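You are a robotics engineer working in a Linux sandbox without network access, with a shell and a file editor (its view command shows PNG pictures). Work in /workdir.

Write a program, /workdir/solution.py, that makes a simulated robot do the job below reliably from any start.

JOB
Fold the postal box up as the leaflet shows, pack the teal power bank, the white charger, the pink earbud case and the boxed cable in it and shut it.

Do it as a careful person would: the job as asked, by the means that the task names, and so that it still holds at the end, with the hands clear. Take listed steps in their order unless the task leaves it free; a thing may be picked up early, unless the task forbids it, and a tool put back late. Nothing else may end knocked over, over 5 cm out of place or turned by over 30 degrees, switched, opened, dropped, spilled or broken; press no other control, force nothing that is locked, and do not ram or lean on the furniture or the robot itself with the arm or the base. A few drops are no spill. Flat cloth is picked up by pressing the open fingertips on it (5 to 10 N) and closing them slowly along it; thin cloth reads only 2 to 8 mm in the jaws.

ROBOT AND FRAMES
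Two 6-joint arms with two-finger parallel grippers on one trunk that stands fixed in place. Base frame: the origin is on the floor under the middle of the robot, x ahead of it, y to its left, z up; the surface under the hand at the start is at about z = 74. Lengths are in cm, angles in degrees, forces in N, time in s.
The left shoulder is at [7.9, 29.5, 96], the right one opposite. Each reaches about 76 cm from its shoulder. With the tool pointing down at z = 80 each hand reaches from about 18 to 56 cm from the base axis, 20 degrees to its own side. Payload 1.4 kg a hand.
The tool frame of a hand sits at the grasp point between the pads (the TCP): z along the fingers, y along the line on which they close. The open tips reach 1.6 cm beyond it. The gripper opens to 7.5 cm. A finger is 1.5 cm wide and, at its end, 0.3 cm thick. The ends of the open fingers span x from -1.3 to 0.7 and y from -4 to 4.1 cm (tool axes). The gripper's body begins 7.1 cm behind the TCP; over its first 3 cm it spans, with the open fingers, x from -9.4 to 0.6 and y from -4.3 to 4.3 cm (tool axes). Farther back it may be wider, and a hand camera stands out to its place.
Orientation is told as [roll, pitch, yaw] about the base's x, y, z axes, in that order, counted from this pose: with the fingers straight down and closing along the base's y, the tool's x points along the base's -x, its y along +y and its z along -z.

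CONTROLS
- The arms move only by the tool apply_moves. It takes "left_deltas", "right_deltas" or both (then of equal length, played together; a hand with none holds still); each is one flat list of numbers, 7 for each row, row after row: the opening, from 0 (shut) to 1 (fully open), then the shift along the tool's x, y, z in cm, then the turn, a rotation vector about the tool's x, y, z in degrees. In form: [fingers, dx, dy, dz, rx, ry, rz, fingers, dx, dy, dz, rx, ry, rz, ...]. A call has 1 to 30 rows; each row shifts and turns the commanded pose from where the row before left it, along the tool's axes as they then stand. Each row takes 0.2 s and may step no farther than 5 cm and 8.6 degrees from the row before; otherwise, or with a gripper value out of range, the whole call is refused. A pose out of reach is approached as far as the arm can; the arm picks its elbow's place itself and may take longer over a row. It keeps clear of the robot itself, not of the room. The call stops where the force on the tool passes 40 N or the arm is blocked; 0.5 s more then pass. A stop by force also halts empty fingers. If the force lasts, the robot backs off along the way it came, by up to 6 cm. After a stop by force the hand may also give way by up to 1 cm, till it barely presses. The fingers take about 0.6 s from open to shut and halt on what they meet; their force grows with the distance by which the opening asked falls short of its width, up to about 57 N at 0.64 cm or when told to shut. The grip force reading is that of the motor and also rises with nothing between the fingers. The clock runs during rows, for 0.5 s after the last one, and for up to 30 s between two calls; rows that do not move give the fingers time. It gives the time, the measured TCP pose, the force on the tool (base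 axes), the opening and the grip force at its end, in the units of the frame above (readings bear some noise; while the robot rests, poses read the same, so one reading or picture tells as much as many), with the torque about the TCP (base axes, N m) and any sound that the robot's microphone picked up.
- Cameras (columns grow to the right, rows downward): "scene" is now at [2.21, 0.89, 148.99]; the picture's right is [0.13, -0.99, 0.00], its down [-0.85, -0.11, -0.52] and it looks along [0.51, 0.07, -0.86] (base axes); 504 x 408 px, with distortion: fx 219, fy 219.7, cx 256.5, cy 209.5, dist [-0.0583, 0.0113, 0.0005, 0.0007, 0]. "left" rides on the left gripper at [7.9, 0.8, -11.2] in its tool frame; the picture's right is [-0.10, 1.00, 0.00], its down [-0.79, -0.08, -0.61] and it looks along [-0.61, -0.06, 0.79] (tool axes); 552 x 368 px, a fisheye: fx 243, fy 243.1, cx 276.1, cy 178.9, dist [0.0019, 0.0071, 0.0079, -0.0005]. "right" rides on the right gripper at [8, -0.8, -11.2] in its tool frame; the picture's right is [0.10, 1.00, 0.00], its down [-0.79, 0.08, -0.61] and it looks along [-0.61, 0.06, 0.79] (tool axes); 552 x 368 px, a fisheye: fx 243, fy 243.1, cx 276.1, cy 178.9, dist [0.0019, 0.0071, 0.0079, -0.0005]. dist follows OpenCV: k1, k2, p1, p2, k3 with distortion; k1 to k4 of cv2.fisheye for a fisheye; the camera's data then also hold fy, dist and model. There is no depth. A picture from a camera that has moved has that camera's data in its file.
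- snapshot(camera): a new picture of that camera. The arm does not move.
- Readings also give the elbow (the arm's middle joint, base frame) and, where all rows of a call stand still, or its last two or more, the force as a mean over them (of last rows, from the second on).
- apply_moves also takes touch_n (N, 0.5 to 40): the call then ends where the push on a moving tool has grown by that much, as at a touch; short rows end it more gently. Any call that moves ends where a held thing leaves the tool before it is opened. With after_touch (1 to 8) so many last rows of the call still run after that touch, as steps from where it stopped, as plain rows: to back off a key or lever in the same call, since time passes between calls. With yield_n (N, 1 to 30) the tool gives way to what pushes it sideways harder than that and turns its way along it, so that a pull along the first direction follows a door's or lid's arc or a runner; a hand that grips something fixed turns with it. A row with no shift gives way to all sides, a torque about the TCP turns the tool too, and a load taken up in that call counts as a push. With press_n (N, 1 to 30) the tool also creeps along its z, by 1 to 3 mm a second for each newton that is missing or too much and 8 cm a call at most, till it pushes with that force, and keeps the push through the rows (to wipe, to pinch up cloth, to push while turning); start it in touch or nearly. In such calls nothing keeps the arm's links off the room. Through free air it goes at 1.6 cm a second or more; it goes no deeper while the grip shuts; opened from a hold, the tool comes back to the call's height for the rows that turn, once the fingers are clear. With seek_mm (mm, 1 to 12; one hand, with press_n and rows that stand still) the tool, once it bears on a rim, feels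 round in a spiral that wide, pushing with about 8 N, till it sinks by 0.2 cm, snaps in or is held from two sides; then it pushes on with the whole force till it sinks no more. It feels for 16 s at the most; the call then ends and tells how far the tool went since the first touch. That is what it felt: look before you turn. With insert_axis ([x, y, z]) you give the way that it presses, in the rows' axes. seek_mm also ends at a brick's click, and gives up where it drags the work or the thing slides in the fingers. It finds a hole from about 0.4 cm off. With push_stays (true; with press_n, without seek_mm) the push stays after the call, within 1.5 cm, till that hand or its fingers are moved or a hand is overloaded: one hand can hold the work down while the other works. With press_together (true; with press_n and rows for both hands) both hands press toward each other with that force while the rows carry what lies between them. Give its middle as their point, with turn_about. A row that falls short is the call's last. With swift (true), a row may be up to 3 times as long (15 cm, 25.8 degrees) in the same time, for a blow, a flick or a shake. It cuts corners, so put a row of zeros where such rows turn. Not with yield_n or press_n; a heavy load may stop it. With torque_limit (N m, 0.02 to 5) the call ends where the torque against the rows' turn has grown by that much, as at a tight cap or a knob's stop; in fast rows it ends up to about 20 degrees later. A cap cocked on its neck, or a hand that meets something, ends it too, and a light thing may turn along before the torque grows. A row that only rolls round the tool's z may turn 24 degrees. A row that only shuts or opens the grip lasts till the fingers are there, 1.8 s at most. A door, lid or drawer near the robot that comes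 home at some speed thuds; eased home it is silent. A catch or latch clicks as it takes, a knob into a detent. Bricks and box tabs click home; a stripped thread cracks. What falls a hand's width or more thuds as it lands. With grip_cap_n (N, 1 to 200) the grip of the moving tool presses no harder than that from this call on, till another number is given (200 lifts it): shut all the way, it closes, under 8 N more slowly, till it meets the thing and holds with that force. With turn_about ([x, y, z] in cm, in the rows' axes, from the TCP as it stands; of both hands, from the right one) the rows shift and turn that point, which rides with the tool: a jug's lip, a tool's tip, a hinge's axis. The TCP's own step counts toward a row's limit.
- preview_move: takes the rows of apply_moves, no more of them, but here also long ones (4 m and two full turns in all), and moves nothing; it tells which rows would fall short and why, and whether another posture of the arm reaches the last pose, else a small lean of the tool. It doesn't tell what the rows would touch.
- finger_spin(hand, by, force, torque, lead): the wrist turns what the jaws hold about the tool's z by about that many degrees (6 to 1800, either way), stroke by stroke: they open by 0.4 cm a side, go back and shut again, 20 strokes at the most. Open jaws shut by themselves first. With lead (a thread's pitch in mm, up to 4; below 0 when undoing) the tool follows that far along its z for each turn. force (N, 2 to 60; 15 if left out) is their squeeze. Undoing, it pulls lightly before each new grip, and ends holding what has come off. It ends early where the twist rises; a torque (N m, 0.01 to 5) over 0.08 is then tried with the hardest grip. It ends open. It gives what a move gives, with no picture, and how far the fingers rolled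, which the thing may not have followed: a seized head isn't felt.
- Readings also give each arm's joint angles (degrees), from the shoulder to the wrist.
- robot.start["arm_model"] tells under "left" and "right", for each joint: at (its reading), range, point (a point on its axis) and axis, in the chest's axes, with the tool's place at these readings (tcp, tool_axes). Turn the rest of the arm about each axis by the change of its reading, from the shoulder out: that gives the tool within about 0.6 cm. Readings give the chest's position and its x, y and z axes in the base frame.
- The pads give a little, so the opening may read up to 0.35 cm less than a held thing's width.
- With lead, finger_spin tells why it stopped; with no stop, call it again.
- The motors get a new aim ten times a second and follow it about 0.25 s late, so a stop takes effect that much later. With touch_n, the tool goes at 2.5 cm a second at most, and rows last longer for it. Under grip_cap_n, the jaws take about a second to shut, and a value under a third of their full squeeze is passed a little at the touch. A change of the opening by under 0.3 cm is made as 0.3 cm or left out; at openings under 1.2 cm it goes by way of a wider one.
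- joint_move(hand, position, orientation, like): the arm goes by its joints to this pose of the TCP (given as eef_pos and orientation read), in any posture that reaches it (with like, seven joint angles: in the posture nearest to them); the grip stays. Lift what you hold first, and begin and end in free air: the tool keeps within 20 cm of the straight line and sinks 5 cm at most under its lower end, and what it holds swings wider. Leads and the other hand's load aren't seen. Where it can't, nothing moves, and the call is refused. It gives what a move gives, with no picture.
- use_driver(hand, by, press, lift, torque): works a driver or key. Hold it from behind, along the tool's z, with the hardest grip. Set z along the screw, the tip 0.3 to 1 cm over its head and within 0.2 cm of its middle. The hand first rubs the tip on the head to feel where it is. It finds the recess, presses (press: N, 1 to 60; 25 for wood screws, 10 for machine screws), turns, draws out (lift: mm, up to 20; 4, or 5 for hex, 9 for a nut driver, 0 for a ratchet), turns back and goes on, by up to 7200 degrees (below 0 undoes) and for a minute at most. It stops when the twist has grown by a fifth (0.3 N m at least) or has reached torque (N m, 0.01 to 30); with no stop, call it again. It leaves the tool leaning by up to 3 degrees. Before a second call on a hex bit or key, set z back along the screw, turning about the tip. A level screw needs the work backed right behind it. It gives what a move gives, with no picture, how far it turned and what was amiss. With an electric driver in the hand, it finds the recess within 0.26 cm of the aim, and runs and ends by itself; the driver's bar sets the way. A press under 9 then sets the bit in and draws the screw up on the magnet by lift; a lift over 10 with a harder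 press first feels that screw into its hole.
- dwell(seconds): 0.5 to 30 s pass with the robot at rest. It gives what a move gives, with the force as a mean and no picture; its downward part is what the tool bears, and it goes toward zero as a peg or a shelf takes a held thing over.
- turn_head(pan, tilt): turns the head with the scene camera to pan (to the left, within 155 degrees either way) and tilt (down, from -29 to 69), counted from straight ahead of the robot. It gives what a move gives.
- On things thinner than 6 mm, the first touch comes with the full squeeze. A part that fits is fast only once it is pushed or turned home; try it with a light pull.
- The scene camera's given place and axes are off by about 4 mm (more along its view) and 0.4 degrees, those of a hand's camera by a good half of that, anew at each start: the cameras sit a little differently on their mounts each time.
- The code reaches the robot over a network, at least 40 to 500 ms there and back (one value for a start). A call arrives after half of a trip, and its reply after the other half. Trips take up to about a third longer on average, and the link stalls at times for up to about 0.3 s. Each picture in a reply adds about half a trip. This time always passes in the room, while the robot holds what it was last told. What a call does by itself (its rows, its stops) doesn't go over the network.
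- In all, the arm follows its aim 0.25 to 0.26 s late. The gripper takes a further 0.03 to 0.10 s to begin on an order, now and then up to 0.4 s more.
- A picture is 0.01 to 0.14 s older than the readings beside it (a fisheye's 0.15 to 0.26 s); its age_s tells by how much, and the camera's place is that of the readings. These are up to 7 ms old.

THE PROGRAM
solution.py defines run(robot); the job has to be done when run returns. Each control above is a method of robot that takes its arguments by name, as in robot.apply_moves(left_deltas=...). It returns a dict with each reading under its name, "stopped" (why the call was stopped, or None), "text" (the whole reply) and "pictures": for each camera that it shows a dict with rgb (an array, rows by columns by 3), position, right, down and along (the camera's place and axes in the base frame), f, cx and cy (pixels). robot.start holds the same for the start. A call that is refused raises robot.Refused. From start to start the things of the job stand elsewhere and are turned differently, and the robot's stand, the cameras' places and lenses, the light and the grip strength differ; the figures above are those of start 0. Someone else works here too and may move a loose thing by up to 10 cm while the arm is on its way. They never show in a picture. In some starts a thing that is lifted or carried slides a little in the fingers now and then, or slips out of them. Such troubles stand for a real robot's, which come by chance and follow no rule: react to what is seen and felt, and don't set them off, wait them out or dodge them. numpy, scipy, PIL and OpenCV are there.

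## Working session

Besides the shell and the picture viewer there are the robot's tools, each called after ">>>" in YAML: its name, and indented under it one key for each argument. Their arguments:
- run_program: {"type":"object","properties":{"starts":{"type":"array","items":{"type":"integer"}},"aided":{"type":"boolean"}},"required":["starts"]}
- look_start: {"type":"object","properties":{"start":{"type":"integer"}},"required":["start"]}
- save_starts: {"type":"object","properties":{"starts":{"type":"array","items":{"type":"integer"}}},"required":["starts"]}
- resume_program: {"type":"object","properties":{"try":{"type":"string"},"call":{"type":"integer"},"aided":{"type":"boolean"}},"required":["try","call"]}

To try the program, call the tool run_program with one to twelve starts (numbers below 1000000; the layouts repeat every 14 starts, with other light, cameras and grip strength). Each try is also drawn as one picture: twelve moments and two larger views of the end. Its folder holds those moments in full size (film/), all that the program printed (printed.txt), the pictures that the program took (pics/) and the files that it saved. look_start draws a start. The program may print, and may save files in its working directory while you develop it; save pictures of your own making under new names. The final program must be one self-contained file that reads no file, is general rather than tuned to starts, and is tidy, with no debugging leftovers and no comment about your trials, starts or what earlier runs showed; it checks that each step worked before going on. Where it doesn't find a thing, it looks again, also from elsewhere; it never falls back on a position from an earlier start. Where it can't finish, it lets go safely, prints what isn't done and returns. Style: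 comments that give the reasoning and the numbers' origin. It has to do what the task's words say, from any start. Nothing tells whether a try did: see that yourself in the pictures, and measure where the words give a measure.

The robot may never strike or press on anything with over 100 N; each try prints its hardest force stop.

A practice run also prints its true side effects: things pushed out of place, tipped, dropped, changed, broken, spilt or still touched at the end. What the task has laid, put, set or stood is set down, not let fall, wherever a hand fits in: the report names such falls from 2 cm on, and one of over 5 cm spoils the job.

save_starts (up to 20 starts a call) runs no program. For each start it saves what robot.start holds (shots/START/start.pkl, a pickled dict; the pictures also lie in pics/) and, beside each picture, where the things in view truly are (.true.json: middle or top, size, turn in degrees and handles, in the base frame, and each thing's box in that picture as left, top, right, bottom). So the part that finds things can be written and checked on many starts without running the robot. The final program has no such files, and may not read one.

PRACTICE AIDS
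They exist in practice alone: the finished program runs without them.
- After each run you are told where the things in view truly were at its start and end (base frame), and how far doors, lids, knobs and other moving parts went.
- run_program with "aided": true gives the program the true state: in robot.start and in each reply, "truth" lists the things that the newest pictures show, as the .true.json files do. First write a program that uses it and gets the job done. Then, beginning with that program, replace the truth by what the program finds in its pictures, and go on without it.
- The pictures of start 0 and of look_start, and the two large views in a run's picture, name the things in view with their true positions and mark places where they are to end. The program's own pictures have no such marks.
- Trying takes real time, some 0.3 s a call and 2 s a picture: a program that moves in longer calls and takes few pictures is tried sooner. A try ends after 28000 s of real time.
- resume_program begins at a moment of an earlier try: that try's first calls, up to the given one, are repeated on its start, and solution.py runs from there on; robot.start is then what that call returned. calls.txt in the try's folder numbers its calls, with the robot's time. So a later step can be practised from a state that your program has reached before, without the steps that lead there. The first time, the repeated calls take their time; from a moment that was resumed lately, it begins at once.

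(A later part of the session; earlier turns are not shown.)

```bash
cd /workdir; cat src/k_job.py
```

```text
# ---------------------------------------------------------------- the job

class Job:
    def __init__(self, robot):
        self.arms, self.blank, self.edge, self.tray = Arms(robot), None, None, None
        # while the left hand has the box: how it took it, its pose in the box's frame, and where it has put the box
        self.taken, self.grip, self.held = None, None, None
        self.robot = robot  #D

    # ------------------------------------------------------------ looking

    def survey(self):
        """With the hands out of the way, find the blank, the table's edge and the tray. The scene
        camera, good to 0.4 degrees and 0.6 cm, then tells the right hand how far off it reads."""
        self.park('left', 'right')
        view = self.arms.view('scene')
        guess = self.blank or Blank(43, -13, 0)     # the middle of the arms' reach; the search covers the table
        fit = Fit(view, guess, {**self.doubts(8), 'place': 6, 'yaw': 12, 'skew': 0, 'slip': 0})
        seen('scene', fit.view, fit, guess, {})  #D
        if fit.share < 0.5:
            raise Trouble('the box is not to be seen')
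        self.blank, self.tray = fit.blank, tray_outline(view)
        self.edge = self.edge or table_edge(view, self.blank)
        self.hover('far side', inward=8)
        self.look('right', {'place': 0.6, 'yaw': 0.5, 'skew': 1.5 if self.arms.lessons['right'] else 4})

    def doubts(self, creases=2):
        """How far the blank may have changed unseen since the last look."""
        bent = self.blank.bent if self.blank else {}
        doubt = {name: creases for name in bent if bent[name] > 12}
        if 'back wall' in doubt:
            doubt.update({'back wall': creases + 3, 'lid': creases + 1})    # these sag and swing
        return {**doubt, 'place': 0.8, 'yaw': 2, 'tilt': 2} if self.held else doubt

    def look(self, hand, doubt=None, states=({},)):
        """Place the blank afresh, as a hand's own camera sees it. Where some creases may be in
        quite different `states`, each gets a fit of its own."""
        self.arms.recall(hand)
        view, at, doubt = self.arms.view(hand), self.held or self.blank, {**self.doubts(), **(doubt or {})}
        fits = [Fit(view, Blank(at.x, at.y, at.yaw, {**self.blank.bent, **state}, at.tilt), doubt) for state in states]
        fit = max(fits, key=lambda fit: fit.score)
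        seen(hand, fit.view, fit, fit.guess, doubt)  #D
        if fit.share < 0.5:
            raise Trouble('the box does not look as it should')
        self.blank = fit.blank
        self.arms.learn(hand, fit.view)
        return fit.view

    def align(self, doubt=None, states=({},)):
        """Correct the left hand's pose by the blank as the right hand has placed it."""
        self.look('left', {'place': 0, 'yaw': 0, 'slip': 1, 'skew': 2 if self.arms.lessons['left'] else 4, **(doubt or {})}, states)

    def hover(self, name, inward, ahead=0.):
        """Bring the right hand over the card inside of a side wall."""
        out, (crease, side) = np.array([*PANELS[name][2], 0.]), SIDES[name]
        R = self.blank.axes() @ straddle(out, side, 0)
        spot = self.blank.world(np.array([*crease, 2]) - out * inward + ahead * Y)
        self.arms.travel('right', *self.arms.raised('right', spot, R, self.clearance()), SPAN, self.clearance())

    def inspect(self, name, doubt=3):
        """Measure a side wall's angle. The edge of a low wall moves along the line of sight, so
        that gets a second look, from where its front ear's tip shows between the fingers."""
        self.hover(name, 6)
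        self.look('right', {name: doubt})
        if doubt > 7 and self.blank.bent[name] < 58:
            self.hover(name, -2.5, 4)
            self.look('right', {name: 11})

    def clearance(self):
        """The height over the table at which fingertips pass over all of the card."""
        return max(7., self.blank.rims()[0][:, 2].max() - TABLE + 2) if self.blank else 7.

    def park(self, *hands):
        """Put hands aside, where they hide nothing and the lid can't meet them."""
        for hand in hands:
            self.arms.travel(hand, np.array([24., 1.4 * SHOULDER[hand][1], 96.]), DOWN, SPAN, self.clearance())

    def spot(self, x, y, yaw):
        """The place nearest to a wanted one where the box's floor is on the table and the
        card keeps 2 cm from the tray."""
        blank = Blank(max(x, self.edge + 7), y, yaw, self.blank.bent)
        while distance.cdist(blank.rims()[0][:, :2], self.tray).min() < 2:
            blank = Blank(blank.x, blank.y - 0.5, yaw, blank.bent)
        return blank.x, blank.y

    # ------------------------------------------------------------ the side walls

    def stroke(self, name, hand='right'):
        """Bend one flap further, with one hand."""
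        out, (crease, side), length, peak = np.array([*PANELS[name][2], 0.]), SIDES[name], WALL, SIDE_PEAK
        angle = start = max(self.blank.bent[name], 0.)
        height, reach = length * sin(start), corner(length, start, 0, 0)[0]
        # close to the crease the span from the inner finger to the edge hardly changes
        inset = 1.0 if height < 0.7 else min(7.0 - reach, length + 0.9)
        opening = min(SPAN, inset + reach + 0.6 + start / 60)
        roll = -np.degrees(CARD / opening) if start < 50 else 2.
        foot = Foothold(self.arms, hand, self.blank, [*crease, 0] - out * inset, out, side, opening, roll)
        foot.borne, back = 0.5 if start < 50 else 1., []
        NOTE[:] = [f'{name} from {start:.1f} d{inset:.1f}']; DEV['flap'] = name  #D
        try:
            foot.land(17, height + 1.5)
            if start < 25:
                foot.level()
            if start < 50:
                angle, inset = lift_flap(foot, length, start, inset)
            if angle - foot.roll > 44 and foot.roll < 20:
                angle, back = fold_over(foot, length, angle, inset, peak)
        except Trouble:
            pass        # the next look tells what came of it
        foot.leave(back, length + 1)
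        self.blank.bent[name] = max(start, springs_back_to(angle))
        log(*NOTE, f'peak {angle:.0f}')  #D

    def drag(self, x, y, hand='right'):
        """Slide the blank: the fingertips hold on card better than card does on the table."""
        by = np.array([x - self.blank.x, y - self.blank.y, 0])
        foot = Foothold(self.arms, hand, self.blank, (-2, -4), X, -1, 3.)
        foot.borne = 0.5
        NOTE[:] = ['drag']; DEV['flap'] = 'floor'  #D
        foot.land(10, 7)
        foot.blank = self.blank = Blank(x, y, self.blank.yaw, self.blank.bent)
        p, R, opening = foot.pose(-foot.depth, 10)
        self.arms.move({hand: [(p + unit(by), R, opening)]}, step=1.5)
        # the soft arm trails by some 2 cm
        self.arms.shift(hand, 1.3 * (foot.pose()[0] - self.arms.true(hand)[0]) * [1, 1, 0], step=1.)
        self.arms.move({hand: [(p, R, opening)]})
        foot.rise(7)
        log(*NOTE, by.round(1))  #D

    def take_side(self, wall='near side', lean=0., v=-2.):
        """Pinch a raised side wall with the right hand, which leans toward the lid by `lean`.
        Gives the hand's pose as a function of the blank's place and the wall's angle."""
        rest, (crease, side), out = self.blank.bent[wall], SIDES[wall], np.array([*PANELS[wall][2], 0.])

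        def grip(blank, rise=0., opening=0., angle=rest):
            # where the hand can't lean as far as the wall, the jaws bend it upright
            R = blank.axes() @ straddle(out, side, max(angle - 90, -8 if wall == 'far side' else -20), lean * out[0])
            return blank.world([crease[0], v, rise] + 3.6 * (out * cos(angle) + Z * sin(angle))), R, opening

        self.arms.travel('right', *grip(self.blank, 3.5, 3.5), clear=6.5)
        self.arms.move({'right': [grip(self.blank, 0, 3.5)]}, step=1.5)
        self.arms.move({'right': [grip(self.blank)]}, still=3)
        return grip

    def release_side(self, grip):
        self.arms.move({'right': [grip(self.blank, 0, 3.5)]}, still=2)
        self.arms.move({'right': [grip(self.blank, 4.5, 3.5)]}, step=2.5)

    def place(self, x, y, yaw):
        """Move and turn the blank by its near side wall."""
        grip, start = self.take_side(), self.blank
        self.blank = Blank(x, y, yaw, start.bent)
        self.arms.move({'right': [grip(start, 0.3), grip(self.blank, 0.3), grip(self.blank)]}, step=1.5, angle=3)
        self.release_side(grip)

    def hold(self, hand, spot, roll, push=20):
        """Press the card on the table with shut fingers that lean toward the lid by `roll`."""
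        NOTE[:] = ['hold']; DEV['flap'] = 'floor'  #D
        foot = Foothold(self.arms, hand, self.blank, spot, Y, 1, 0., roll)
        foot.land(push, 7)
        return foot

    def crease(self, name):
        """Bend a side wall stroke by stroke. It stays at 82 degrees at best."""
        stage(self, name)  #D
        self.inspect(name)
        x = 39      # within easy reach
        if name == 'near side':
            # the outer finger has to come down either on the table or well clear of it
            flush = self.edge + self.blank.x - self.blank.world([-14, -4, 0])[0]
            x = max(x, flush + 2.4) if flush < 38.5 else flush - 2.8
        for _ in range(14):
            before, place = self.blank.bent[name], self.spot(x, -15, self.blank.yaw)
            if before >= 79:
                return
            if np.hypot(place[0] - self.blank.x, (place[1] - self.blank.y) / 2) > (1.5 if before < 25 and x != 39 else 2.5):
                self.drag(*place)
                self.inspect(name)
            self.stroke(name)
            self.inspect(name, 22)
            brief(f'{self.blank.bent[name]:.0f}/{tell(name)}')  #D
            if min(before, self.blank.bent[name]) > 70:
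                return
        raise Trouble(f'the {name} does not stay bent')

    # ------------------------------------------------------------ small flaps

    def on_flap(self, name, angle, wide, lean, opening=0., back=0., across=0., above=0., others=None, pull=0.):
        """The right hand with its jaws on the faces of a flap that is bent by `angle`. It may be
        drawn `back`, moved `across` toward the crease, or held `above` the flap's inner face."""
        point, along = (np.array([*part, 0.]) for part in PINCHES[name][:2])
        out, blank = np.array([*PANELS[name][2], 0.]), self.blank
        F, t = Blank(blank.x, blank.y, blank.yaw, {**blank.bent, **(others or {}), name: angle}, blank.tilt).frames()[name]
        z, x = cos(lean) * along - sin(lean) * out, -wide * (cos(lean) * out + sin(lean) * along)
        return F @ (point + (CARD / 2 + above) * Z - across * out - (TIP + back) * z - pull * Y) + t, F @ np.c_[x, np.cross(z, x), z], opening

    def twist(self, name, most, steady=None):
        """Pinch a flap and turn it about its crease by `most` degrees, or as far as the wrist goes.
        `steady` names angles to which other creases are taken meanwhile."""
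        def turned(angle, way, opening=0., back=0.):
            # a leaning side wall is drawn upright as the jaws close, which is easier on the wrist
            share = 1 if ear else np.clip((angle - start) / 40, 0, 1)
            others = {n: share * a + (1 - share) * self.blank.bent[n] for n, a in (steady or {}).items()}
            # the lid would buckle at its two hinges if it weren't kept taut
            return self.on_flap(name, angle, *way, opening, back, others=others, pull=0.8 * share * ('wing' in name))

        def range_of(way):
            angles = np.linspace(start, most, 14)
            room = np.minimum.accumulate([self.arms.room('right', *turned(start, way, back=4))]
                                         + [self.arms.room('right', *turned(a, way)) for a in angles])[1:]
            return max(zip(angles + np.minimum(room, 12) / 3 - 1000 * (room < 4), angles)) + (way,)

        start, ear = self.blank.bent[name], name.endswith(' ear')
        score, peak, way = max(map(range_of, PINCHES[name][3]))
        log(name, f'{start:.0f} to {peak:.0f}', way, round(score - peak))  #D
        if DEV.get('dry'): return round(peak), way, round(3 * (score - peak))  #D
        if score < start + 20:
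            raise Trouble(f'the {name} is out of reach')
        self.arms.travel('right', *turned(start, way, SPAN, 4), self.clearance())
        self.look('right', {name: 3})
        start, wide = self.blank.bent[name], 4.5 if ear else 5.5
        lag = self.arms.settle('right', *turned(start, way, wide, 3))
        p, R, _ = turned(start, way)
        self.arms.move({'right': [(p + lag, R, wide)]}, step=1.5)
        self.arms.move({'right': [(p + lag, R, 0)]}, still=3)
        log('  closed', self.arms.get('right', 'gripper_width'))  #D
        self.arms.move({'right': [(p + lag, R, 0) for a in np.arange(peak, start, -8)[::-1] for p, R, _ in [turned(a, way)]]}, still=3)
        if DEV.get('peaks'): peek(self); log('  peak', tell(name, PANELS[name][0], 'back wall'), self.arms.get('right', 'ft_force').round(), self.arms.get('right', 'gripper_width'))  #D
        rest = self.blank.bent[name] = max(start, springs_back_to(peak))
        back = [turned(a, way) for a in np.arange(peak, rest + 20, -8)] + [self.on_flap(name, rest, *way)]
        self.arms.move({'right': [(p + lag, R, 0) for p, R, _ in back]})
        self.arms.shift('right', 0, 4, still=2)
        away = self.arms.raised('right', *self.on_flap(name, rest, *way, back=4, others=steady if ear else None)[:2], 0)
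        self.arms.move({'right': [(*away, 4), (*away, SPAN)]}, step=2.5)
        if 'wing' in name:
            # from where the hand is, the wing lines up with the box's side and can't be made out
            self.arms.shift('right', self.blank.axes() @ X * -6 * PANELS[name][2][0], step=2.5)
        self.look('right', {name: 20, **{other: 6 for other in steady or {}}})

    def hem(self, name, gap):
        """Fold a standing flap back on its neighbour. One finger slides along behind that panel
        while the other pushes the flap over; then the jaws close on both, down to `gap`."""
        point, _, length, grips = PINCHES[name]
        radius = (np.array(point) - PANELS[name][1]) @ PANELS[name][2]

        def at(way, beyond, opening, back=0.):
            return self.on_flap(name, 0, *way, opening, back, radius - beyond, opening / 2 - 0.7 * min(1, opening / 2))

        wide = 0.55 * length + 0.7
        steps = [(0.6 * length + 1, wide, 4), (0.6 * length + 1, wide), (-0.3 * length, wide), (-0.6 * length, 0.75 * wide),
                 (-0.6 * length, gap), (-0.6 * length, SPAN), (-0.6 * length, SPAN, 5)]
        room, way = max((5 * min(9, *(self.arms.room('right', *at(way, *step)) for step in steps)) + 3 * way[0] - abs(way[1]) / 10, way) for way in grips)
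        log('hem', name, way, round(room))  #D
        if DEV.get('dry'): return way, round(min(self.arms.room('right', *at(way, *step)) for step in steps))  #D
        self.arms.travel('right', *at(way, *steps[0])[:2], SPAN, self.clearance())
        self.look('right', {name: 4})
        lag = self.arms.settle('right', *at(way, *steps[0]))
        for step in steps[1:]:
            p, R, opening = at(way, *step)
            self.arms.move({'right': [(p + lag, R, opening)]}, step=1.2, still=2 * (step[1] in (gap, SPAN)))
            if DEV.get('peaks'): peek(self); log('  ', np.round(step, 1), tell(name, PANELS[name][0], 'back wall'), self.arms.get('right', 'ft_force').round(), self.arms.get('right', 'gripper_width'))  #D
        self.blank.bent[name] = 88.
        self.look('right', {name: 15})
```

```bash
cd /workdir; cat src/y_dev.py; cat src/t_run.py; cat src/d_crease.py
```

```text
np.set_printoptions(suppress=True, linewidth=200)
TRUTH = {}; DEV = {'n': 0, 'draw': True, 'quiet': False}
CALL = 0; LAST = [None]; ITEMLOG = []
def log(*a):
    a = [x.round(1) if isinstance(x, np.ndarray) else x for x in a]
    if DEV.get('loud', True): print(*a)
    with open('detail.txt', 'a') as f: print(*a, file=f)
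def quietly(*a):
    with open('detail.txt', 'a') as f: print(*a, file=f)
def brief(*a):
    if not DEV.get('loud', True): print(*a, end=' ', flush=True)
def stage(job, name):
    savestate(job)
    log(f'== {name} call {job.robot.calls}'); brief(f"\n[{''.join(w[0] for w in name.split()) if ' ' in name else name}@{job.robot.calls}]")
def tname(n):
    return {'tuck': 'lid flap', 'floor': ''}.get(n, n.replace('near', 'right').replace('far', 'left').replace('wing', 'lid wing'))
def tell(*names):
    return ','.join(f"{TRUTH[tname(n)]['now']:.0f}" + '?' * (TRUTH[tname(n)]['call'] < DEV['spy'].calls - 3) if tname(n) in TRUTH else '?' for n in names)
def tall(tag=''):
    b = TRUTH.get('postal box')
    log('  ', tag, b and (b['centre'], round(b['yaw'] % 360 - 180), b['tilt']), {n: round(TRUTH[tname(n)]['now']) for n in PANELS if tname(n) in TRUTH and abs(TRUTH[tname(n)]['now']) > 1})
class Spy:
    def __init__(s, r): s.r = r; s.start = r.start; s.Refused = r.Refused; s.calls = 0; s.take(r.start); DEV['spy'] = s
    def take(s, rd):
        tr = rd.get('truth') or []
        new = {t['name'].replace('postal box ', ''): t for t in (tr['things'] if isinstance(tr, dict) else tr)}
        for t in new.values(): t['call'] = getattr(s, 'calls', 0)
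        TRUTH.update(new)
        if 'lid' in new and 'back wall' not in new and 'postal box' in TRUTH:
            b = TRUTH['postal box']; B = true_blank(); q = (np.array(new['lid']['centre']) - b['centre']) @ B.R; l = new['lid']['now']
            TRUTH['back wall'] = dict(now=np.degrees(np.arctan2(q[2], BACK - q[1]) - np.arctan2(8.15 * sin(l), 4.81 + 8.15 * cos(l))), call=new['lid']['call'])
        for l in rd.get('text', '').split('\n'):
            if 'sound' in l or 'click' in l or 'thud' in l: log('   HEARD', l[:100])
        return rd
    def __getattr__(s, k):
        def f(**kw):
            s.calls += 1
            if s.calls > DEV.get('maxcalls', 9999): brief('MAXCALLS'); raise SystemExit
            return s.take(getattr(s.r, k)(**kw))
        return f
def drawn(view, blank):
    im = view.rgb[:, :, ::-1].astype(np.uint8).copy()
    m = Marks(view, blank); miss, sure = m.match(3)
    for q, d, f, o in zip(m.uv, miss, sure, m.outer):
        cv2.circle(im, (int(round(q[0])), int(round(q[1]))), 1, (255, 0, 255) if np.isnan(f) else ((0, 255, 0) if o else (255, 255, 0)) if f > 0.4 and abs(d) < 2 else (0, 0, 255), -1)
    return im
def seen(cam, view, fit, guess, doubt):
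    import pickle
    DEV['n'] += 1; b = TRUTH.get('postal box'); blank = fit.blank; now = DEV['spy'].calls
    fresh = {n: TRUTH[tname(n)]['now'] for n in PANELS if tname(n) in TRUTH and TRUTH[tname(n)]['call'] >= now - 1}
    err = (np.array([blank.x, blank.y, blank.yaw]) - [(t := true_blank()).x, t.y, t.yaw]).round(1) if b and b['call'] >= now - 1 else np.zeros(3)
    off = [f'{n} {blank.bent[n]:.0f}/{fresh[n]:.0f}' for n in fresh if abs(blank.bent[n] - fresh[n]) > 5 or doubt.get(n, 0) > 7]
    log(f"  v{DEV['n']} {cam[0]} c{now} {fit.share:.2f} at {blank.x:.1f},{blank.y:.1f},{blank.yaw:.0f}" + (f' t{blank.tilt:.0f}' if blank.tilt else '') + f" err{err}", *([view.skew.round(1), view.slip.round(1)] if view.tool else []), *off)
    if fit.share < 0.62 or abs(err[:2]).max() > 2: brief(f"<v{DEV['n']} {fit.share:.2f} {abs(err[:2]).max():.1f}>")
    if DEV['draw']:
        cv2.imwrite(f"v{DEV['n']:03d}.jpg", drawn(view, blank))
        as_dict = lambda B: dict(x=B.x, y=B.y, yaw=B.yaw, bent=dict(B.bent), tilt=B.tilt)
        pickle.dump(dict(picture=small(view.picture), cam=cam, call=now, who=callers(), tool=view.tool, opening=view.opening, skew=view.skew, slip=view.slip, mount=view.mount, limbs=view.limbs,
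                         blank=as_dict(blank), guess=as_dict(guess), doubt=doubt, start=fit.start, share=fit.share, truth=fresh, box=b), open(f"v{DEV['n']:03d}.pkl", 'wb'))
def itemnote(job, name, place, view):
    import pickle
    t = TRUTH.get(name)
    if place is not None and ITEMLOG == ['old']: return
    (log if place else quietly)('   item', name[:5], ITEMLOG, *([place[0].round(1), round(place[1])] if place else ['NO']), *([t['centre'], round(t['yaw'] + 90), t['tilt'] or ''] if t else []))
    ITEMLOG[:] = ['old']
    if DEV.get('lastview') is not view:
        DEV['lastview'] = view; DEV['n'] += 1
        pickle.dump(dict(picture=small(view.picture), tool=view.tool, opening=view.opening, skew=view.skew, slip=view.slip, mount=view.mount, limbs=view.limbs, tag=name, truth=dict(TRUTH)), open(f"i{DEV['n']:03d}.pkl", 'wb'))
def devsteps(robot, job, steps):
    DEV.update(OPTIONS)
    names = [f.__name__ for f, _ in steps]
    if CALL: DEV['skip survey'] = not DEV.get('survey'); DEV['maxcalls'] += CALL
    job = resumed(robot, call=CALL) if CALL else Job(Spy(robot))
    keep = names[names.index(DEV.get('first', names[0])):names.index(DEV.get('last', names[-1])) + 1]
    return job, [(getattr(job, n), u) for n, (_, u) in zip(names, steps) if n in keep]
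def setback(job, trouble):
    log('SETBACK', trouble, job.robot.calls); DEV['setbacks'] = DEV.get('setbacks', 0) + 1
    if DEV['setbacks'] > DEV.get('maxsetbacks', 1): finale(job); raise SystemExit
def finale(job):
    job.robot.snapshot(camera='scene')
    if TRUTH: print('END', job.robot.calls, tell('front wall', 'back wall', 'lid', 'tuck', 'near wing', 'far wing'))
def from_truth(job):
    for c in ('scene', 'left', 'right'): job.robot.snapshot(camera=c)
    b = TRUTH['postal box']
    job.blank = true_blank(); job.blank.bent = ({n: TRUTH[tname(n)]['now'] if tname(n) in TRUTH else 0. for n in PANELS})

NOTE = []
def note(foot):
    a, h = foot.arms, foot.hand
    if DEV.get('steps'): a.robot.snapshot(camera=h)
    NOTE.append(f"r{foot.roll:.0f}:{tell(*DEV['flap'].split(',')) if DEV.get('steps') else ''} S{foot.squeeze():.0f} w{a.get(h, 'gripper_width'):.1f}" + (f" N{foot.felt():.0f}" if abs(foot.felt() - foot.push) > 4 else ''))
def peek(job):
    job.robot.snapshot(camera='right'); job.robot.snapshot(camera='scene')
def cheat(job):
    job.robot.snapshot(camera='right'); job.robot.snapshot(camera='scene')
    for n in PANELS:
        if tname(n) in TRUTH: job.blank.bent[n] = TRUTH[tname(n)]['now']

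def stopnote(t):
    import inspect
    if 'as much as' in t: return log('   touch')
    who = '<'.join(f.function for f in inspect.stack()[2:5])
    t = t.replace('out of reach, approached as far as the arm can', 'OOR').replace('(1 is at the shoulder)', '').replace('the force on the tool passed its limit at', 'force').split('(the readings')[0]
    log('   STOP', who + ' ' + t[:110]); brief('STOP', who.split('<')[0], t.split('the arm ')[-1].replace('would meet the ', '')[:22] if 'OOR' in t else t[-28:]); DEV['stops'] = DEV.get('stops', 0) + 1
    if DEV['stops'] > DEV.get('maxstops', 2): log(*NOTE); raise SystemExit

def resumed(robot, run=None, call=None):
    job = Job(Spy(robot)); from_truth(job); DEV.update(quiet=True)
    job.robot.calls += call
    d = [d for d in STATES if d['calls'] <= call][-1]
    job.edge, job.tray = d['edge'], np.array(d['tray']); a = job.arms
    if len(job.tray) < 10:
        corners = np.array([[32.8, 17.8], [63.3, 8.3], [67.5, 21.6], [37, 31.2]]); job.tray = np.linspace(corners, np.roll(corners, -1, axis=0), 30, axis=1).reshape(-1, 2)
    for h in SHOULDER: a.skew[h], a.slip[h], a.mounts[h] = np.array(d['skew'][h]), np.array(d['slip'][h]), [np.array(m) for m in d['mount'][h]]
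    job.blank.bent = {**d['bent']}
    if DEV.get('cheat', True): cheat(job)
    for h in SHOULDER: a.lessons[h] = [(a.skew[h], a.slip[h])] if a.skew[h].any() else []
    if d.get('taken'):
        job.taken, job.grip, job.held = tuple(d['taken']), tuple(np.array(g) for g in d['grip']), Blank(*d['held'][:3], None, d['held'][3]); a.opening['left'] = 0.
    return job
def savestate(job):
    import json; a = job.arms
    if job.edge is None: return
    with open('states.txt', 'a') as f: print(json.dumps(dict(calls=job.robot.calls, taken=job.taken, grip=job.held and [g.round(4).tolist() for g in job.grip], held=job.held and [float(v) for v in (job.held.x, job.held.y, job.held.yaw, job.held.tilt)], edge=float(job.edge), tray=job.tray.round(1).tolist(), bent={k: round(float(v)) for k, v in job.blank.bent.items()},
        skew={h: a.skew[h].round(2).tolist() for h in SHOULDER}, slip={h: a.slip[h].round(2).tolist() for h in SHOULDER}, mount={h: [np.median(a.mounts[h], axis=0).round(2).tolist()] if a.mounts[h] else [] for h in SHOULDER})), file=f)
def state(job, tag=''):
    if not DEV.get('states'): return
    job.robot.snapshot(camera='left'); job.robot.snapshot(camera='right'); a = job.arms
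    p, R = a.true('left'); t = job.blank.local(p + R @ [0, -a.get('left', 'gripper_width') / 2, TIP]) - [0, 8.64, 0]
    log(tag, tell('front wall', 'wall top', 'inner wall'), tabat(), '|', tell('near side', 'far side'), '|', tell('near front ear', 'far front ear'), t[1:].round(1), a.get('left', 'ft_force').round(), f"w{a.get('left', 'gripper_width'):.1f} g{a.get('left', 'grip_force'):.0f}", *([TRUTH['postal box']['centre'][:2], TRUTH['postal box']['tilt']] if DEV.get('box') != (str(TRUTH['postal box']['centre'][:2]), TRUTH['postal box']['tilt']) else []))
    DEV['box'] = str(TRUTH['postal box']['centre'][:2]), TRUTH['postal box']['tilt']

def lidstate(job, tag=''):
    if not DEV.get('lids'): return
    for c in ('scene', 'left', 'right'): job.robot.snapshot(camera=c)
    b = TRUTH['postal box']; a = job.arms
    log(tag, tell('back wall', 'lid', 'tuck'), '|', tell('near wing', 'far wing'), '|', tell('near back ear', 'far back ear'), a.get('right', 'ft_force').round(), a.get('left', 'ft_force').round(), b['centre'][:2], round(b['yaw'] % 360 - 180), b['tilt'] or '')
def small(p):
    return {**p, 'rgb': cv2.imencode('.png', np.asarray(p['rgb'], np.uint8))[1]}
def callers():
    import inspect
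    return [f.function for f in inspect.stack()[2:7]]

def tabat():
    f, a, b = (TRUTH[n]['now'] for n in ('front wall', 'wall top', 'inner wall'))
    return f"tab {4.8 * cos(f) + .68 * cos(f + a) + 4.83 * cos(f + a + b):.2f}" if a + b > 150 else ''

def true_blank(B=None):
    b = TRUTH['postal box']; yaw = b['yaw'] % 360 - 180; tilt = float(b['tilt']) if b['tilt'] > 2.5 else 0.
    c = np.array(b['centre']) - Blank(0, 0, yaw, None, tilt).world([0, 0, CARD / 2])
    return Blank(c[0], c[1], yaw, B and B.bent, tilt)

    # ------------------------------------------------------------ the whole job

    def fold_sides(self):
        for name in ('near side', 'far side'):
            if self.blank.bent[name] < 72:
                self.crease(name)

    def fold_back_ears(self):
        """An ear under 83 degrees would jam the rising back wall."""
        self.fold_in('far back ear', 84, 100, (ASIDE, 41, -13, -2), gap=1.15)
        self.fold_in('near back ear', 84, 100, (MIDDLE, 41, -12, 0), gap=1.15)

    def fold_back(self):
        for _ in range(3):
            self.raise_back()
            if self.slope() > 25:
                return
        raise Trouble('the back wall does not stay up')

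    def fold_lid_flaps(self):
        """The wings are creased nearly square, to slide in beside the walls. The tuck flap is
        creased only halfway, because its spring is all that keeps the lid shut."""
        for name in ('far wing', 'near wing'):
            self.fold_in(name, 77, 178, (MIDDLE, 39, -5, -46, 19), steady={'back wall': 48, 'lid': 4})
        self.fold_in('tuck', 38, 100, (MIDDLE, 39, -8, 0))

    def set_down(self):
        """Leave the box where the left hand reaches all of its floor."""
        away = np.subtract(self.spot(39, -6, 0), (self.blank.x, self.blank.y))
        if self.held or abs(away).max() > 2 or abs(self.blank.yaw) > 8:
            self.present(MIDDLE, 39, -6, 0)
            self.release_front()

    def let_go(self):
        """Set down what the hands hold, and take them away."""
        if self.arms.opening['right'] < 3:
            self.arms.shift('right', 0, 3.5, still=3)
        self.arms.shift('right', 4 * Z, step=1.5)
        self.park('right')
        self.release_front()
        self.arms.shift('left', 3 * Z, step=1.5, grip_cap_n=200)
        self.park('left')


def run(robot):
    """Work through the leaflet. After a setback the hands let go, the box is found afresh and
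    the step is taken up again from what is then seen."""
    job = Job(robot)
    steps = [(job.fold_sides, 'the sides are not folded up'), (job.fold_front_ears, 'the front ears are not turned in'),
             (job.fold_front, 'the front wall is not locked'), (job.fold_back_ears, 'the back ears are not turned in'),
             (job.fold_back, 'the back wall is not raised'), (job.fold_lid_flaps, "the lid's flaps are not folded"),
             (job.pack, 'the things are not all packed'), (job.shut, 'the lid is not shut')]
    job, steps = devsteps(robot, job, steps)  #D
    for _ in range(6):
        try:
            if not DEV.pop('skip survey', 0):  #D
                job.survey()  #U
            while steps:
                steps[0][0]()
                steps.pop(0)
            job.park('left', 'right')
            finale(job)  #D
            print('The box is folded, packed and shut.')
            return
        except (Trouble, robot.Refused) as trouble:
            print('Setback:', trouble)
            setback(job, trouble)  #D
            job.let_go()
    print('Not done:', '; '.join(undone for _, undone in steps))

# ---------------------------------------------------------------- creasing
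# Card springs back by about half, so a flap that has to stand upright is first folded nearly
# flat. One hand does that: its inner finger holds the card down behind the crease, its outer
# finger takes the flap's edge, and the hand rolls inward while the jaws close.

NOTCH = 0.31            # the smallest change of the opening that the gripper makes


def springs_back_to(peak):
    """Where a crease comes to rest after a bend to `peak` degrees (measured on this card)."""
    return max(0., 0.64 * (peak - 17))


def straddle(out, side, roll, lean=0.):
    """Tool axes with the jaws across a crease whose flap points along `out`: rolled inward
    about the crease by `roll`, leaning along it by `lean`; `side` picks the outer finger."""
    y = side * out
    return turn(np.cross(out, Z) * roll) @ turn(out * lean) @ np.c_[np.cross(Z, y), y, -Z]


def corner(radius, angle, inset, roll):
    """A point of the flap's outer face from the inner fingertip: along the jaws, and up the fingers."""
    x = radius * cos(angle) + CARD / 2 * sin(angle) + inset
    z = radius * sin(angle) - CARD / 2 * (1 + cos(angle))
    return x * cos(roll) + z * sin(roll), z * cos(roll) - x * sin(roll)


class Foothold:
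    """A hand whose inner fingertip is pressed on one spot of the card and stays there, while
    the hand rolls, spins and closes about it."""

    def __init__(self, arms, hand, blank, spot, out, side, opening, roll=0., lean=0.):
        self.arms, self.hand, self.blank, self.side = arms, hand, blank, side
        self.spot, self.out, self.opening, self.roll, self.lean = np.array([*spot[:2], CARD]), out, opening, roll, lean
        self.depth, self.push, self.borne = 0., 0., 1.      # borne: the inner finger's share of the push

    def pose(self, lift=0., push=0.):
        R = self.blank.axes() @ straddle(self.out, self.side, self.roll, self.lean)
        # a rolled finger stands on its back edge, 0.3 cm behind the pad
        heel = self.blank.world(self.spot - 0.28 * self.out + lift * Z)
        p = heel - R @ [0, -self.side * (self.opening / 2 + 0.28), TIP] + 0.75 * abs(sin(self.lean)) * Z
        load = heel + R[:, 1] * self.side * self.opening * (1 - self.borne)
        return (*pushing(self.hand, p, R, load, -Z * push), self.opening)

    def felt(self):
        return self.arms.get(self.hand, 'ft_force')[2]

    def bear(self, push):
        """Go to the present pose, pushing down with `push`. Gives the squeeze."""
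        # the arm yields upward by 1 cm for about 45 N
        self.depth += np.clip((self.push - self.felt()) / 45, -0.3, 0.3) if self.push else 0.
        self.push = push
        stopped = self.arms.move({self.hand: [self.pose(-self.depth, push)]})
        note(self)  #D
        if stopped:
            raise Trouble('the hand was stopped')
        return self.squeeze()

    def squeeze(self):
        """The outer pad's force. The jaws give 1 cm for 62 N, and on a rolled hand half of
        what the inner finger bears along them helps to close them."""
        give = self.arms.get(self.hand, 'gripper_width') - self.arms.opening[self.hand]
        grip = self.arms.get(self.hand, 'grip_force')
        return (grip if grip > 1 else min(62 * give, 0.)) + self.felt() * sin(max(self.roll, 0)) / 2

    def land(self, push, over):
        self.arms.travel(self.hand, *self.arms.raised(self.hand, *self.pose()[:2], over), self.opening, over)
        self.arms.move({self.hand: [self.pose(1.)]}, step=1.5)
        self.arms.move({self.hand: [self.pose(), self.pose(0, 0.7 * push)]}, step=0.3)
        self.push = push
        for _ in range(7):
            if abs(self.felt() - push) < 3:
                break
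            self.bear(push)
        NOTE[1:] = [f'z{self.depth:.1f}']  #D

    def level(self):
        """Roll till both fingertips bear, as the torque about the TCP tells."""
        stride, last = 1.2, 0
        for _ in range(7):
            push, twist = (self.blank.axes().T @ self.arms.get(self.hand, k) for k in ('ft_force', 'ft_torque'))
            share = 0.5 - (100 * twist @ np.cross(self.out, Z) - TIP * push @ self.out) / (max(push[2], 5) * self.opening)
            if 0.25 < share < 0.8:
                break
            way = 1 if share < 0.5 else -1
            stride /= 2 if way == -last or 0.1 < share < 0.9 else 1
            self.roll, last = self.roll + way * stride, way
            self.depth += np.radians(way * stride) * self.opening / 2
            self.bear(self.push)
            NOTE[-1] = f'({self.roll:.1f})'  #D

    def most_roll(self):
        """How far the wrist can roll here, with some degrees to spare."""
        now, best = self.roll, 20
        for self.roll in range(22, 58, 2):
            if min(self.arms.ease(self.hand, *self.pose(0.3, push)) for push in (0, 24)) < 7:
                break
            best = self.roll
        self.roll = now
        return best

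    def rise(self, over):
        self.arms.move({self.hand: [self.pose(0.3), (*self.arms.raised(self.hand, *self.pose()[:2], over), None)]}, step=2.5)

    def leave(self, path, over):
        """Let go by way of `path`, open the jaws, and roll back while rising."""
        self.roll = min(self.roll, self.most_roll() - 6)
        # the jaws answer sooner than the arm: opened under load they would dig into the table
        path = path + [self.pose(0.2 - self.depth)]
        self.opening = SPAN
        path += [self.pose(0.3 + sin(max(self.roll, 0)) / 2)]
        self.roll = min(self.roll, 5.)
        self.arms.move({self.hand: path + [(*self.arms.raised(self.hand, *self.pose()[:2], over), SPAN)]}, step=2.5)


def lift_flap(foot, length, angle, inset):
    """Raise a flap by its edge, to about upright at best. Gives its angle and the inset.

    Up to about 40 degrees from the pad the edge sticks to it, so it is carried by rolling;
    beyond that it slides up the pad as the jaws close, with next to no grip force."""
    most, reach = foot.most_roll(), corner(length, angle, 0, 0)[0]
    # A closing step that makes the inner finger skid shakes the edge down a little. While the
    # edge is at the very tip, the stroke must get by on one hard squeeze.
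    low = length * sin(angle) < 0.7
    foot.bear(7)
    foot.opening = min(foot.opening - NOTCH, reach + inset - 0.05)
    foot.bear(7)
    squeeze = foot.bear(17 if low else 24)
    for _ in range(4 if angle < 36 else 0):
        if squeeze > (9 if low else 3.5):
            break
        foot.opening -= NOTCH
        squeeze = foot.bear(foot.push)
    if angle < 36:
        inset = foot.arms.get(foot.hand, 'gripper_width') - reach
    on_pad, foot.borne, angles = corner(length, angle, inset, foot.roll)[1], 1., np.arange(0., 100.)
    slack = 0.
    while angle < (84 if foot.roll < 20 else 78) and foot.opening > 3:
        # far rolled, friction in the jaws hides the squeeze: go by how the span has shrunk
        closing = squeeze < (7 if low else 4.5) if foot.roll < 20 or low else slack > 0.12
        if closing and low or foot.roll >= most:
            break
        if closing:
            foot.opening -= NOTCH
            foot.roll = min(most, foot.roll + (2.5 if angle - foot.roll < 45 and foot.roll > 1 else 0))
        else:
            foot.roll = min(most, foot.roll + (6 if squeeze > 10 else 3.5))
        squeeze, width = foot.bear(24), foot.arms.get(foot.hand, 'gripper_width')
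        if closing and squeeze < 4.5 and angle - foot.roll > 33:
            angle = max(angle, angles[corner(length, angles, inset, foot.roll)[0] > width].max(initial=0))
            on_pad = corner(length, angle, inset, foot.roll)[1]
        else:
            height = on_pad * cos(foot.roll) + width * sin(foot.roll) + 0.2
            angle = max(angle, np.degrees(np.arcsin(min(height / length, 0.997))))
            if closing or foot.roll < 20:
                inset = min(inset, (width - corner(length, angle, 0, foot.roll)[0]) / cos(foot.roll))
        slack = width - corner(length, angle, inset, foot.roll)[0]
        NOTE[-1] += f'~{angle:.0f};'  #D
    return angle, inset


def fold_over(foot, length, angle, inset, peak):
    """Push a raised flap over: first the outer pad bears on its edge, then the fingertip on its
    face, at about 0.6 of its length. Gives the angle reached and the way back."""
    most, back = min(foot.most_roll(), 42), []
    for aim in np.arange(angle + 1, peak + 1):
        x, z = corner(0.62 * length, max(aim, 115), inset, 0)
        roll = min(most, np.degrees(np.arctan2(z, x)), max(foot.roll, aim - 68), foot.roll + 8)
        if aim - roll < 90:
            width = corner(length, aim, inset, roll)[0]
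        elif aim > 160:
            width = np.hypot(x, z)
        else:
            width = (inset * sin(aim) + CARD / 2 * (1 + cos(aim))) / sin(aim - roll)
        if aim - roll > 90 and corner(length, aim, inset, roll)[0] < 0.6:
            break       # the edge would meet the inner finger
        if width < foot.opening - NOTCH or abs(roll - foot.roll) > 6 and aim > 120 or aim + 1 > peak:
            foot.roll, foot.opening = roll, width if width < foot.opening - NOTCH else foot.opening
            foot.borne = np.interp(aim, [110, 175], [1, 0.5])
            if foot.bear(22) > 22:
                break
            angle = aim
            back.insert(0, (aim, foot.pose(-foot.depth, 10), foot.roll))
            NOTE[-1] += f'~{angle:.0f};'  #D
    back = [step for step in back if step[0] > 110][1::2]
    if back:
        foot.roll, foot.opening = back[-1][2], back[-1][1][2]
    return angle, [step[1] for step in back]


# The side walls: the point of the crease where the hand works, and which finger is the outer
# one. Their creases go no further than about 138 degrees.
SIDES = {'near side': ((-9.15, -4), 1), 'far side': ((9.15, -4), -1)}
WALL, SIDE_PEAK = 4.85, 142

# Flaps that are pinched by their faces: where the fingertips go, the way the fingers point at
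# no lean, and the flap's length. Then the grips to choose from: whether the fingers' widening
# side faces away from the crease (1) or toward it (-1), and their lean toward the crease.
PINCHES = {'tuck': ((0, -31.7), (1, 0), 4.1, [(wide, lean) for wide in (1, -1) for lean in range(50, 131, 20)])}
for _end, _s in (('near', -1), ('far', 1)):
    for _which, _v in (('front', 1), ('back', -1)):
        PINCHES[f'{_end} {_which} ear'] = ((_s * 12.05, _v * 12.6), (-_s, 0), 5.9,
                                           [(1, -20), (1, -10), (1, 0), (1, 10), (-1, 0), (-1, 10), (-1, 20)])
    PINCHES[_end + ' wing'] = ((_s * 11.5, -26.2), (0, 1), 3.96, [(1, 10), (1, 18), (1, 26), (1, 34)])

# the angles that the locked front wall gives to itself and its neighbours
LOCKED = {'front wall': 90., 'wall top': 80., 'inner wall': 100., 'near side': 90., 'far side': 90., 'near front ear': 90., 'far front ear': 90.}
# those to which it springs back if it isn't locked: rolled, half rolled, or pressed flat
UNLOCKED = [{'front wall': front, 'wall top': top, 'inner wall': inner, 'near side': 81., 'far side': 79.}
            for front, top, inner in ((44., 48., 60.), (44., 30., 10.), (10., 65., 100.))]
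# and those to which the lid springs back if its tuck flap doesn't hold it
SPRUNG = {'back wall': 52., 'lid': 50., 'tuck': 58.}

# Where along the front wall the left hand takes the box, and its pitch. The second way leaves
# room for the right hand at the far back ear.
MIDDLE, ASIDE = (0, 18), (-4, 30)

HOVER = 5.3             # fingertips this high over their grip pass over the things and the walls
SQUEEZE = 28            # N; holds the power bank tenfold and doesn't crush the cable's carton
```

```bash
cd /workdir; for s in 17 18 25 23; do echo == $s; grep -n -E "under|held|^ *up|looked|hooked|down|pinched|let go|press|clicks" runs/104_start$s/detail.txt | head -24 | cut -c1-200; done
```

```text
== 17
63:under 0,-0,0  | 60,72 | 89,89 [5.4 5.7] [-0.  1.  2.] w5.0 g0 [38.9, -14.6] 11
64:held 18,7,5  | 92,72 | 89,89 [6.1 3.6] [ 0.  4. -1.] w1.0 g2 [39.1, -14.4] 0
65:up 79,6,5  | 92,72 | 89,89 [0.  7.4] [-1.  3. -0.] w1.0 g1
67:looked 39,1,1  | 92,72 | 89,89 [8.8 9.9] [ 0.  1. -0.] w7.5 g0 [39.1, -14.3] 0
68:hooked 91,52,12  | 92,76 | 114,109 [-3.1  6.8] [-1. 13. 14.] w4.4 g4 [39.1, -14.4] 0
70:down 91,85,11  | 92,92 | 112,116 [-3.4  4.7] [ 2.  2. 13.] w3.7 g0 [39.2, -14.5] 0
74:pinched 91,89,8  | 92,92 | 103,112 [-2.6  4.8] [ 2.  3. 17.] w3.0 g0
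76:let go 87,81,5  | 92,86 | 90,102 [-2.   5.6] [-1. -0.  2.] w2.6 g0 [39.1, -14.5] 0
77:press 62,92,6  | 92,83 | 89,89 [-0.1  5.5] [-0.  1.  3.] w0.0 g35
85:looked 52,55,1  | 92,78 | 89,89 [8.9 9.7] [-1. -0. -1.] w7.5 g0 [38.8, -14.5] 0
86:hooked 87,81,8  | 92,86 | 90,115 [-4.   8.5] [-2. 17. 25.] w4.2 g0 [38.8, -14.6] 0
88:down 87,81,8  | 92,86 | 90,110 [-5.5  5.6] [ 1.  1. 15.] w3.8 g0 [38.8, -14.7] 0
92:pinched 87,82,9  | 92,87 | 90,103 [-2.3  5.1] [ 1.  1. 15.] w0.6 g0
94:let go 64,93,7  | 92,86 | 90,86 [-2.   5.9] [ 0. -0.  2.] w2.6 g1
95:press 45,102,7  | 92,83 | 90,90 [-0.4  5.5] [ 1. -0.  1.] w0.0 g39
103:looked 52,60,1  | 92,78 | 89,89 [ 8.9 10.1] [ 1.  1. -0.] w7.5 g0 [38.4, -14.6] 0
104:hooked 86,83,9  | 92,86 | 90,118 [-4.2  8.6] [-1. 16. 24.] w4.2 g0 [38.4, -14.9] 0
106:down 86,83,7  | 92,86 | 90,113 [-5.8  5.8] [ 0.  1. 14.] w3.8 g0
== 18
64:under 1,-0,0  | 58,74? | 88,88 [5.6 5.7] [-1.  0. -1.] w5.0 g0 [39.1, -14.8] 11
65:held 17,7,6  | 90,74 | 88,88 [6.2 3.7] [-1.  2. -2.] w1.0 g1 [39.9, -14.7] 0
66:up 79,7,6  | 90,74 | 89,88 [0.1 7.1] [-0.  2.  1.] w1.0 g1 [39.9, -14.8] 0
68:looked 39,1,1  | 90,74 | 89,88 [ 9.6 10. ] [0. 1. 0.] w7.5 g0
69:hooked 91,54,13  | 90,77 | 112,108 [-3.1  6.5] [-1. 10. 10.] w4.4 g4 [39.9, -14.9] 0
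71:down 91,86,11  | 91,92 | 111,115 [-2.9  4.9] [ 1.  3. 15.] w3.8 g0 [39.9, -15.0] 0
75:pinched 91,87,0  | 91,89 | 104,109 [-0.8  5.2] [-0.  2. 16.] w0.6 g7 [39.8, -15.2] 0
77:let go 91,67,0  | 91,83 | 92,102 [-0.9  5.9] [-1.  1.  1.] w2.5 g0
78:press 79,75,1  | 91,80 | 89,95 [-0.   5.8] [-2.  2.  3.] w0.0 g35
86:looked 51,53,1  | 91,77? | 89,89 [9.4 9.8] [ 1. -1. -1.] w7.5 g0 [40.0, -15.4] 0
87:hooked 91,90,3  | 91,92 | 108,122 [-4.3  8.3] [-1.  8. 16.] w4.2 g0 [40.1, -15.6] 0
89:down 91,91,2  | 91,92 | 101,121 [-5.5  5.6] [ 0. -0. 14.] w3.8 g0 [40.1, -15.7] 0
93:pinched 91,91,2  | 91,92 | 98,120 [-2.4  5.1] [-0.  2. 14.] w0.5 g0
95:let go 65,95,8  | 91,88 | 89,88 [-1.9  6. ] [ 0. -2.  4.] w2.6 g0
96:press 52,101,8  | 91,88 | 89,89 [-0.5  5.7] [ 1. -1.  2.] w0.0 g35
104:looked 52,59,1  | 91,77? | 89,89 [9.3 9.7] [ 0.  0. -0.] w7.5 g0 [40.3, -16.0] 0
105:hooked 91,89,3  | 90,91 | 101,128 [-4.4  8.2] [-2.  4. 14.] w4.2 g0 [40.4, -16.1] 0
107:down 91,92,1  | 91,92 | 96,128 [-5.5  5.5] [ 0.  0. 15.] w3.8 g0
== 25
66:under 0,-0,0  | 60,76 | 89,89 [5.5 5.8] [-0.  1.  1.] w5.0 g0 [38.7, -17.0] 12
67:held 16,7,6  | 92,76 | 89,89 [6.2 3.6] [-1.  2. -0.] w0.9 g1 [39.0, -16.7] 0
68:up 75,8,6  | 92,76 | 89,89 [0.3 7.2] [-1.  3.  1.] w0.9 g1
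70:looked 38,1,1  | 92,76 | 89,89 [ 9.  10.1] [-0.  1.  0.] w7.5 g0
71:hooked 90,63,12  | 92,82 | 90,107 [-3.3  6.6] [-1.  8. 11.] w4.4 g4
72:down 89,70,72  | 92,87 | 90,92 [-3.8  1.1] [-2. -0.  2.] w3.8 g1
73:pinched 90,69,111 tab -0.63 | 92,88 | 90,90 [-0.7  0.8] [-1.  1. 13.] w0.9 g31 [39.1, -16.3] 0
74:let go 68,41,65  | 92,82 | 90,85 [-1.4  6.5] [ 2. -2.  0.] w2.6 g0 [39.3, -16.3] 0
75:press 55,42,68  | 92,82 | 90,87 [-0.4  6.4] [ 2. -1. -0.] w0.0 g40 [39.2, -16.4] 0
84:looked 51,40,64  | 92,79 | 89,89 [ 8.6 10.3] [-0. -1. -0.] w7.5 g0 [39.7, -13.9] 0
85:hooked 88,35,63  | 92,82 | 90,109 [-3.4  6.2] [-0.  4.  4.] w4.3 g2
86:down 87,55,96 tab -2.84 | 92,88 | 90,89 [-3.4  0.9] [-0.  0.  4.] w3.8 g1
87:pinched 90,61,119 tab -0.64 | 92,88 | 90,90 [-0.7  0.8] [ 2. -4. 14.] w0.9 g35 [39.8, -13.5] 0
88:let go 67,40,69  | 91,83 | 90,85 [-1.4  6.5] [ 2. -2. -0.] w2.6 g0 [39.9, -13.5] 0
89:press 54,41,73  | 92,84 | 90,86 [-0.4  6.3] [-0. -0.  0.] w0.0 g40 [39.9, -13.6] 0
97:looked 52,40,70  | 91,79 | 89,89 [ 8.6 10. ] [-0.  0.  0.] w7.5 g0 [40.7, -13.1] 0
98:hooked 87,34,64  | 91,83 | 90,115 [-3.3  6.1] [-1.  2.  4.] w4.3 g2
99:down 91,29,87  | 91,92 | 99,112 [-3.7  3.3] [ 0.  6. 36.] w3.8 g0 [40.7, -13.2] 0
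101:pinched 91,8,124  | 91,92 | 98,99 [-3.   4.1] [ 1.  3. 14.] w2.5 g48
102:let go 83,34,93  | 91,87 | 90,89 [-1.8  5.3] [ 1. -1.  0.] w2.6 g2 [40.6, -12.6] 1
103:press 90,40,127 tab -1.54 | 91,88 | 90,90 [-0.9  5.3] [ 2. -2.  0.] w0.8 g52 [40.6, -12.7] 0
115:looked 52,25,76  | 90,79 | 89,87 [ 8.6 10. ] [-0.  0. -1.] w7.5 g0 [41.9, -13.7] 0
116:hooked 85,23,78  | 90,81 | 89,96 [-3.2  6.1] [-0.  2.  3.] w4.3 g2 [41.9, -13.8] 0
117:down 89,39,110  | 90,87 | 90,89 [-3.4  1. ] [ 1. -1.  2.] w3.6 g1
== 23
72:under 0,-0,0  | 58,76 | 87,88 [5.5 5.7] [-1. -0.  2.] w5.0 g0 [38.8, -15.0] 11
73:held 13,7,6  | 90,76 | 87,88 [6.2 3.7] [0. 2. 0.] w1.0 g1 [39.5, -15.0] 0
74:up 73,8,7  | 90,76 | 88,88 [0.1 7.2] [-1.  4. -1.] w1.0 g1 [39.5, -15.1] 0
76:looked 35,1,1  | 90,76 | 87,88 [8.8 9.6] [ 0. -0.  1.] w7.5 g0 [39.5, -15.0] 0
77:hooked 91,60,13  | 90,81 | 103,106 [-3.6  6.6] [-1.  4.  5.] w4.3 g0 [39.5, -15.1] 0
78:down 91,82,24  | 90,92 | 102,107 [-3.4  3.4] [ 3.  4. 35.] w3.8 g0 [39.5, -15.2] 0
79:pinched 89,89,74 tab -2.11 | 90,90 | 90,90 [-2.  2.] [-1.  2. 28.] w1.6 g48 [39.5, -15.1] 0
80:let go 69,59,42  | 89,83 | 88,86 [-1.5  6.2] [0. 0. 1.] w2.5 g0 [39.8, -14.6] 0
81:press 52,58,42  | 89,79 | 86,88 [-0.3  6.3] [ 2.  0. -0.] w0.0 g46 [39.8, -14.8] 0
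89:looked 52,50,38  | 88,79 | 87,88 [ 9.  10.1] [-0.  0. -0.] w7.5 g0 [39.8, -14.7] 0
90:hooked 47,31,89  | 89,87 | 87,87 [-2.6  5.6] [0. 9. 7.] w4.5 g25 [39.7, -15.3] 0
91:down 75,3,113  | 92,92 | 115,114 [-4.9  2.9] [ 1.  6. 24.] w4.4 g60 [39.2, -16.0] 0
92:pinched 74,2,114  | 92,92 | 112,113 [-4.1  2.4] [-2.  1. 27.] w4.4 g59 [39.3, -15.7] 0
93:let go 75,2,114  | 92,92 | 112,113 [-2.8  5.6] [ -2.   1. -11.] w4.4 g58 [40.1, -13.5] 6
94:press 74,2,114  | 90,90 | 89,105 [-2.6  5.8] [ -1.   0. -10.] w4.4 g60 [40.4, -13.2] 6
102:looked 52,16,66  | 89,79 | 87,88 [ 9.  10.2] [-0. -0. -1.] w7.5 g0 [39.5, -14.8] 0
103:hooked 91,48,56  | 89,93 | 92,133 [-4.8  9. ] [-3.  6. 19.] w4.2 g0 [39.6, -14.9] 0
105:down 90,52,51  | 89,93 | 90,132 [-6.3  5.9] [ 1.  2. 14.] w3.8 g0
109:pinched 91,48,56  | 89,93 | 91,130 [-3.8  5.1] [ 2.  1. 12.] w0.5 g0
111:let go 44,27,66  | 89,79 | 87,85 [-0.8  5.6] [ 0. -2.  0.] w2.6 g0
112:press 22,24,51  | 90,79 | 87,85 [3.  5.4] [3. 3. 2.] w0.2 g60 [39.4, -15.2] 0
113:pinched -0,1,140  | 90,79 | 87,85 [1.2 1. ] [ 2. -1. 29.] w1.2 g38
114:let go 15,27,82  | 90,79 | 87,85 [-0.5  5.5] [ 1. -0. -0.] w2.5 g0
115:press 13,27,82  | 89,79 | 87,85 [-0.4  6.4] [ 2. -2. -0.] w0.0 g46 [39.4, -15.1] 0
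```

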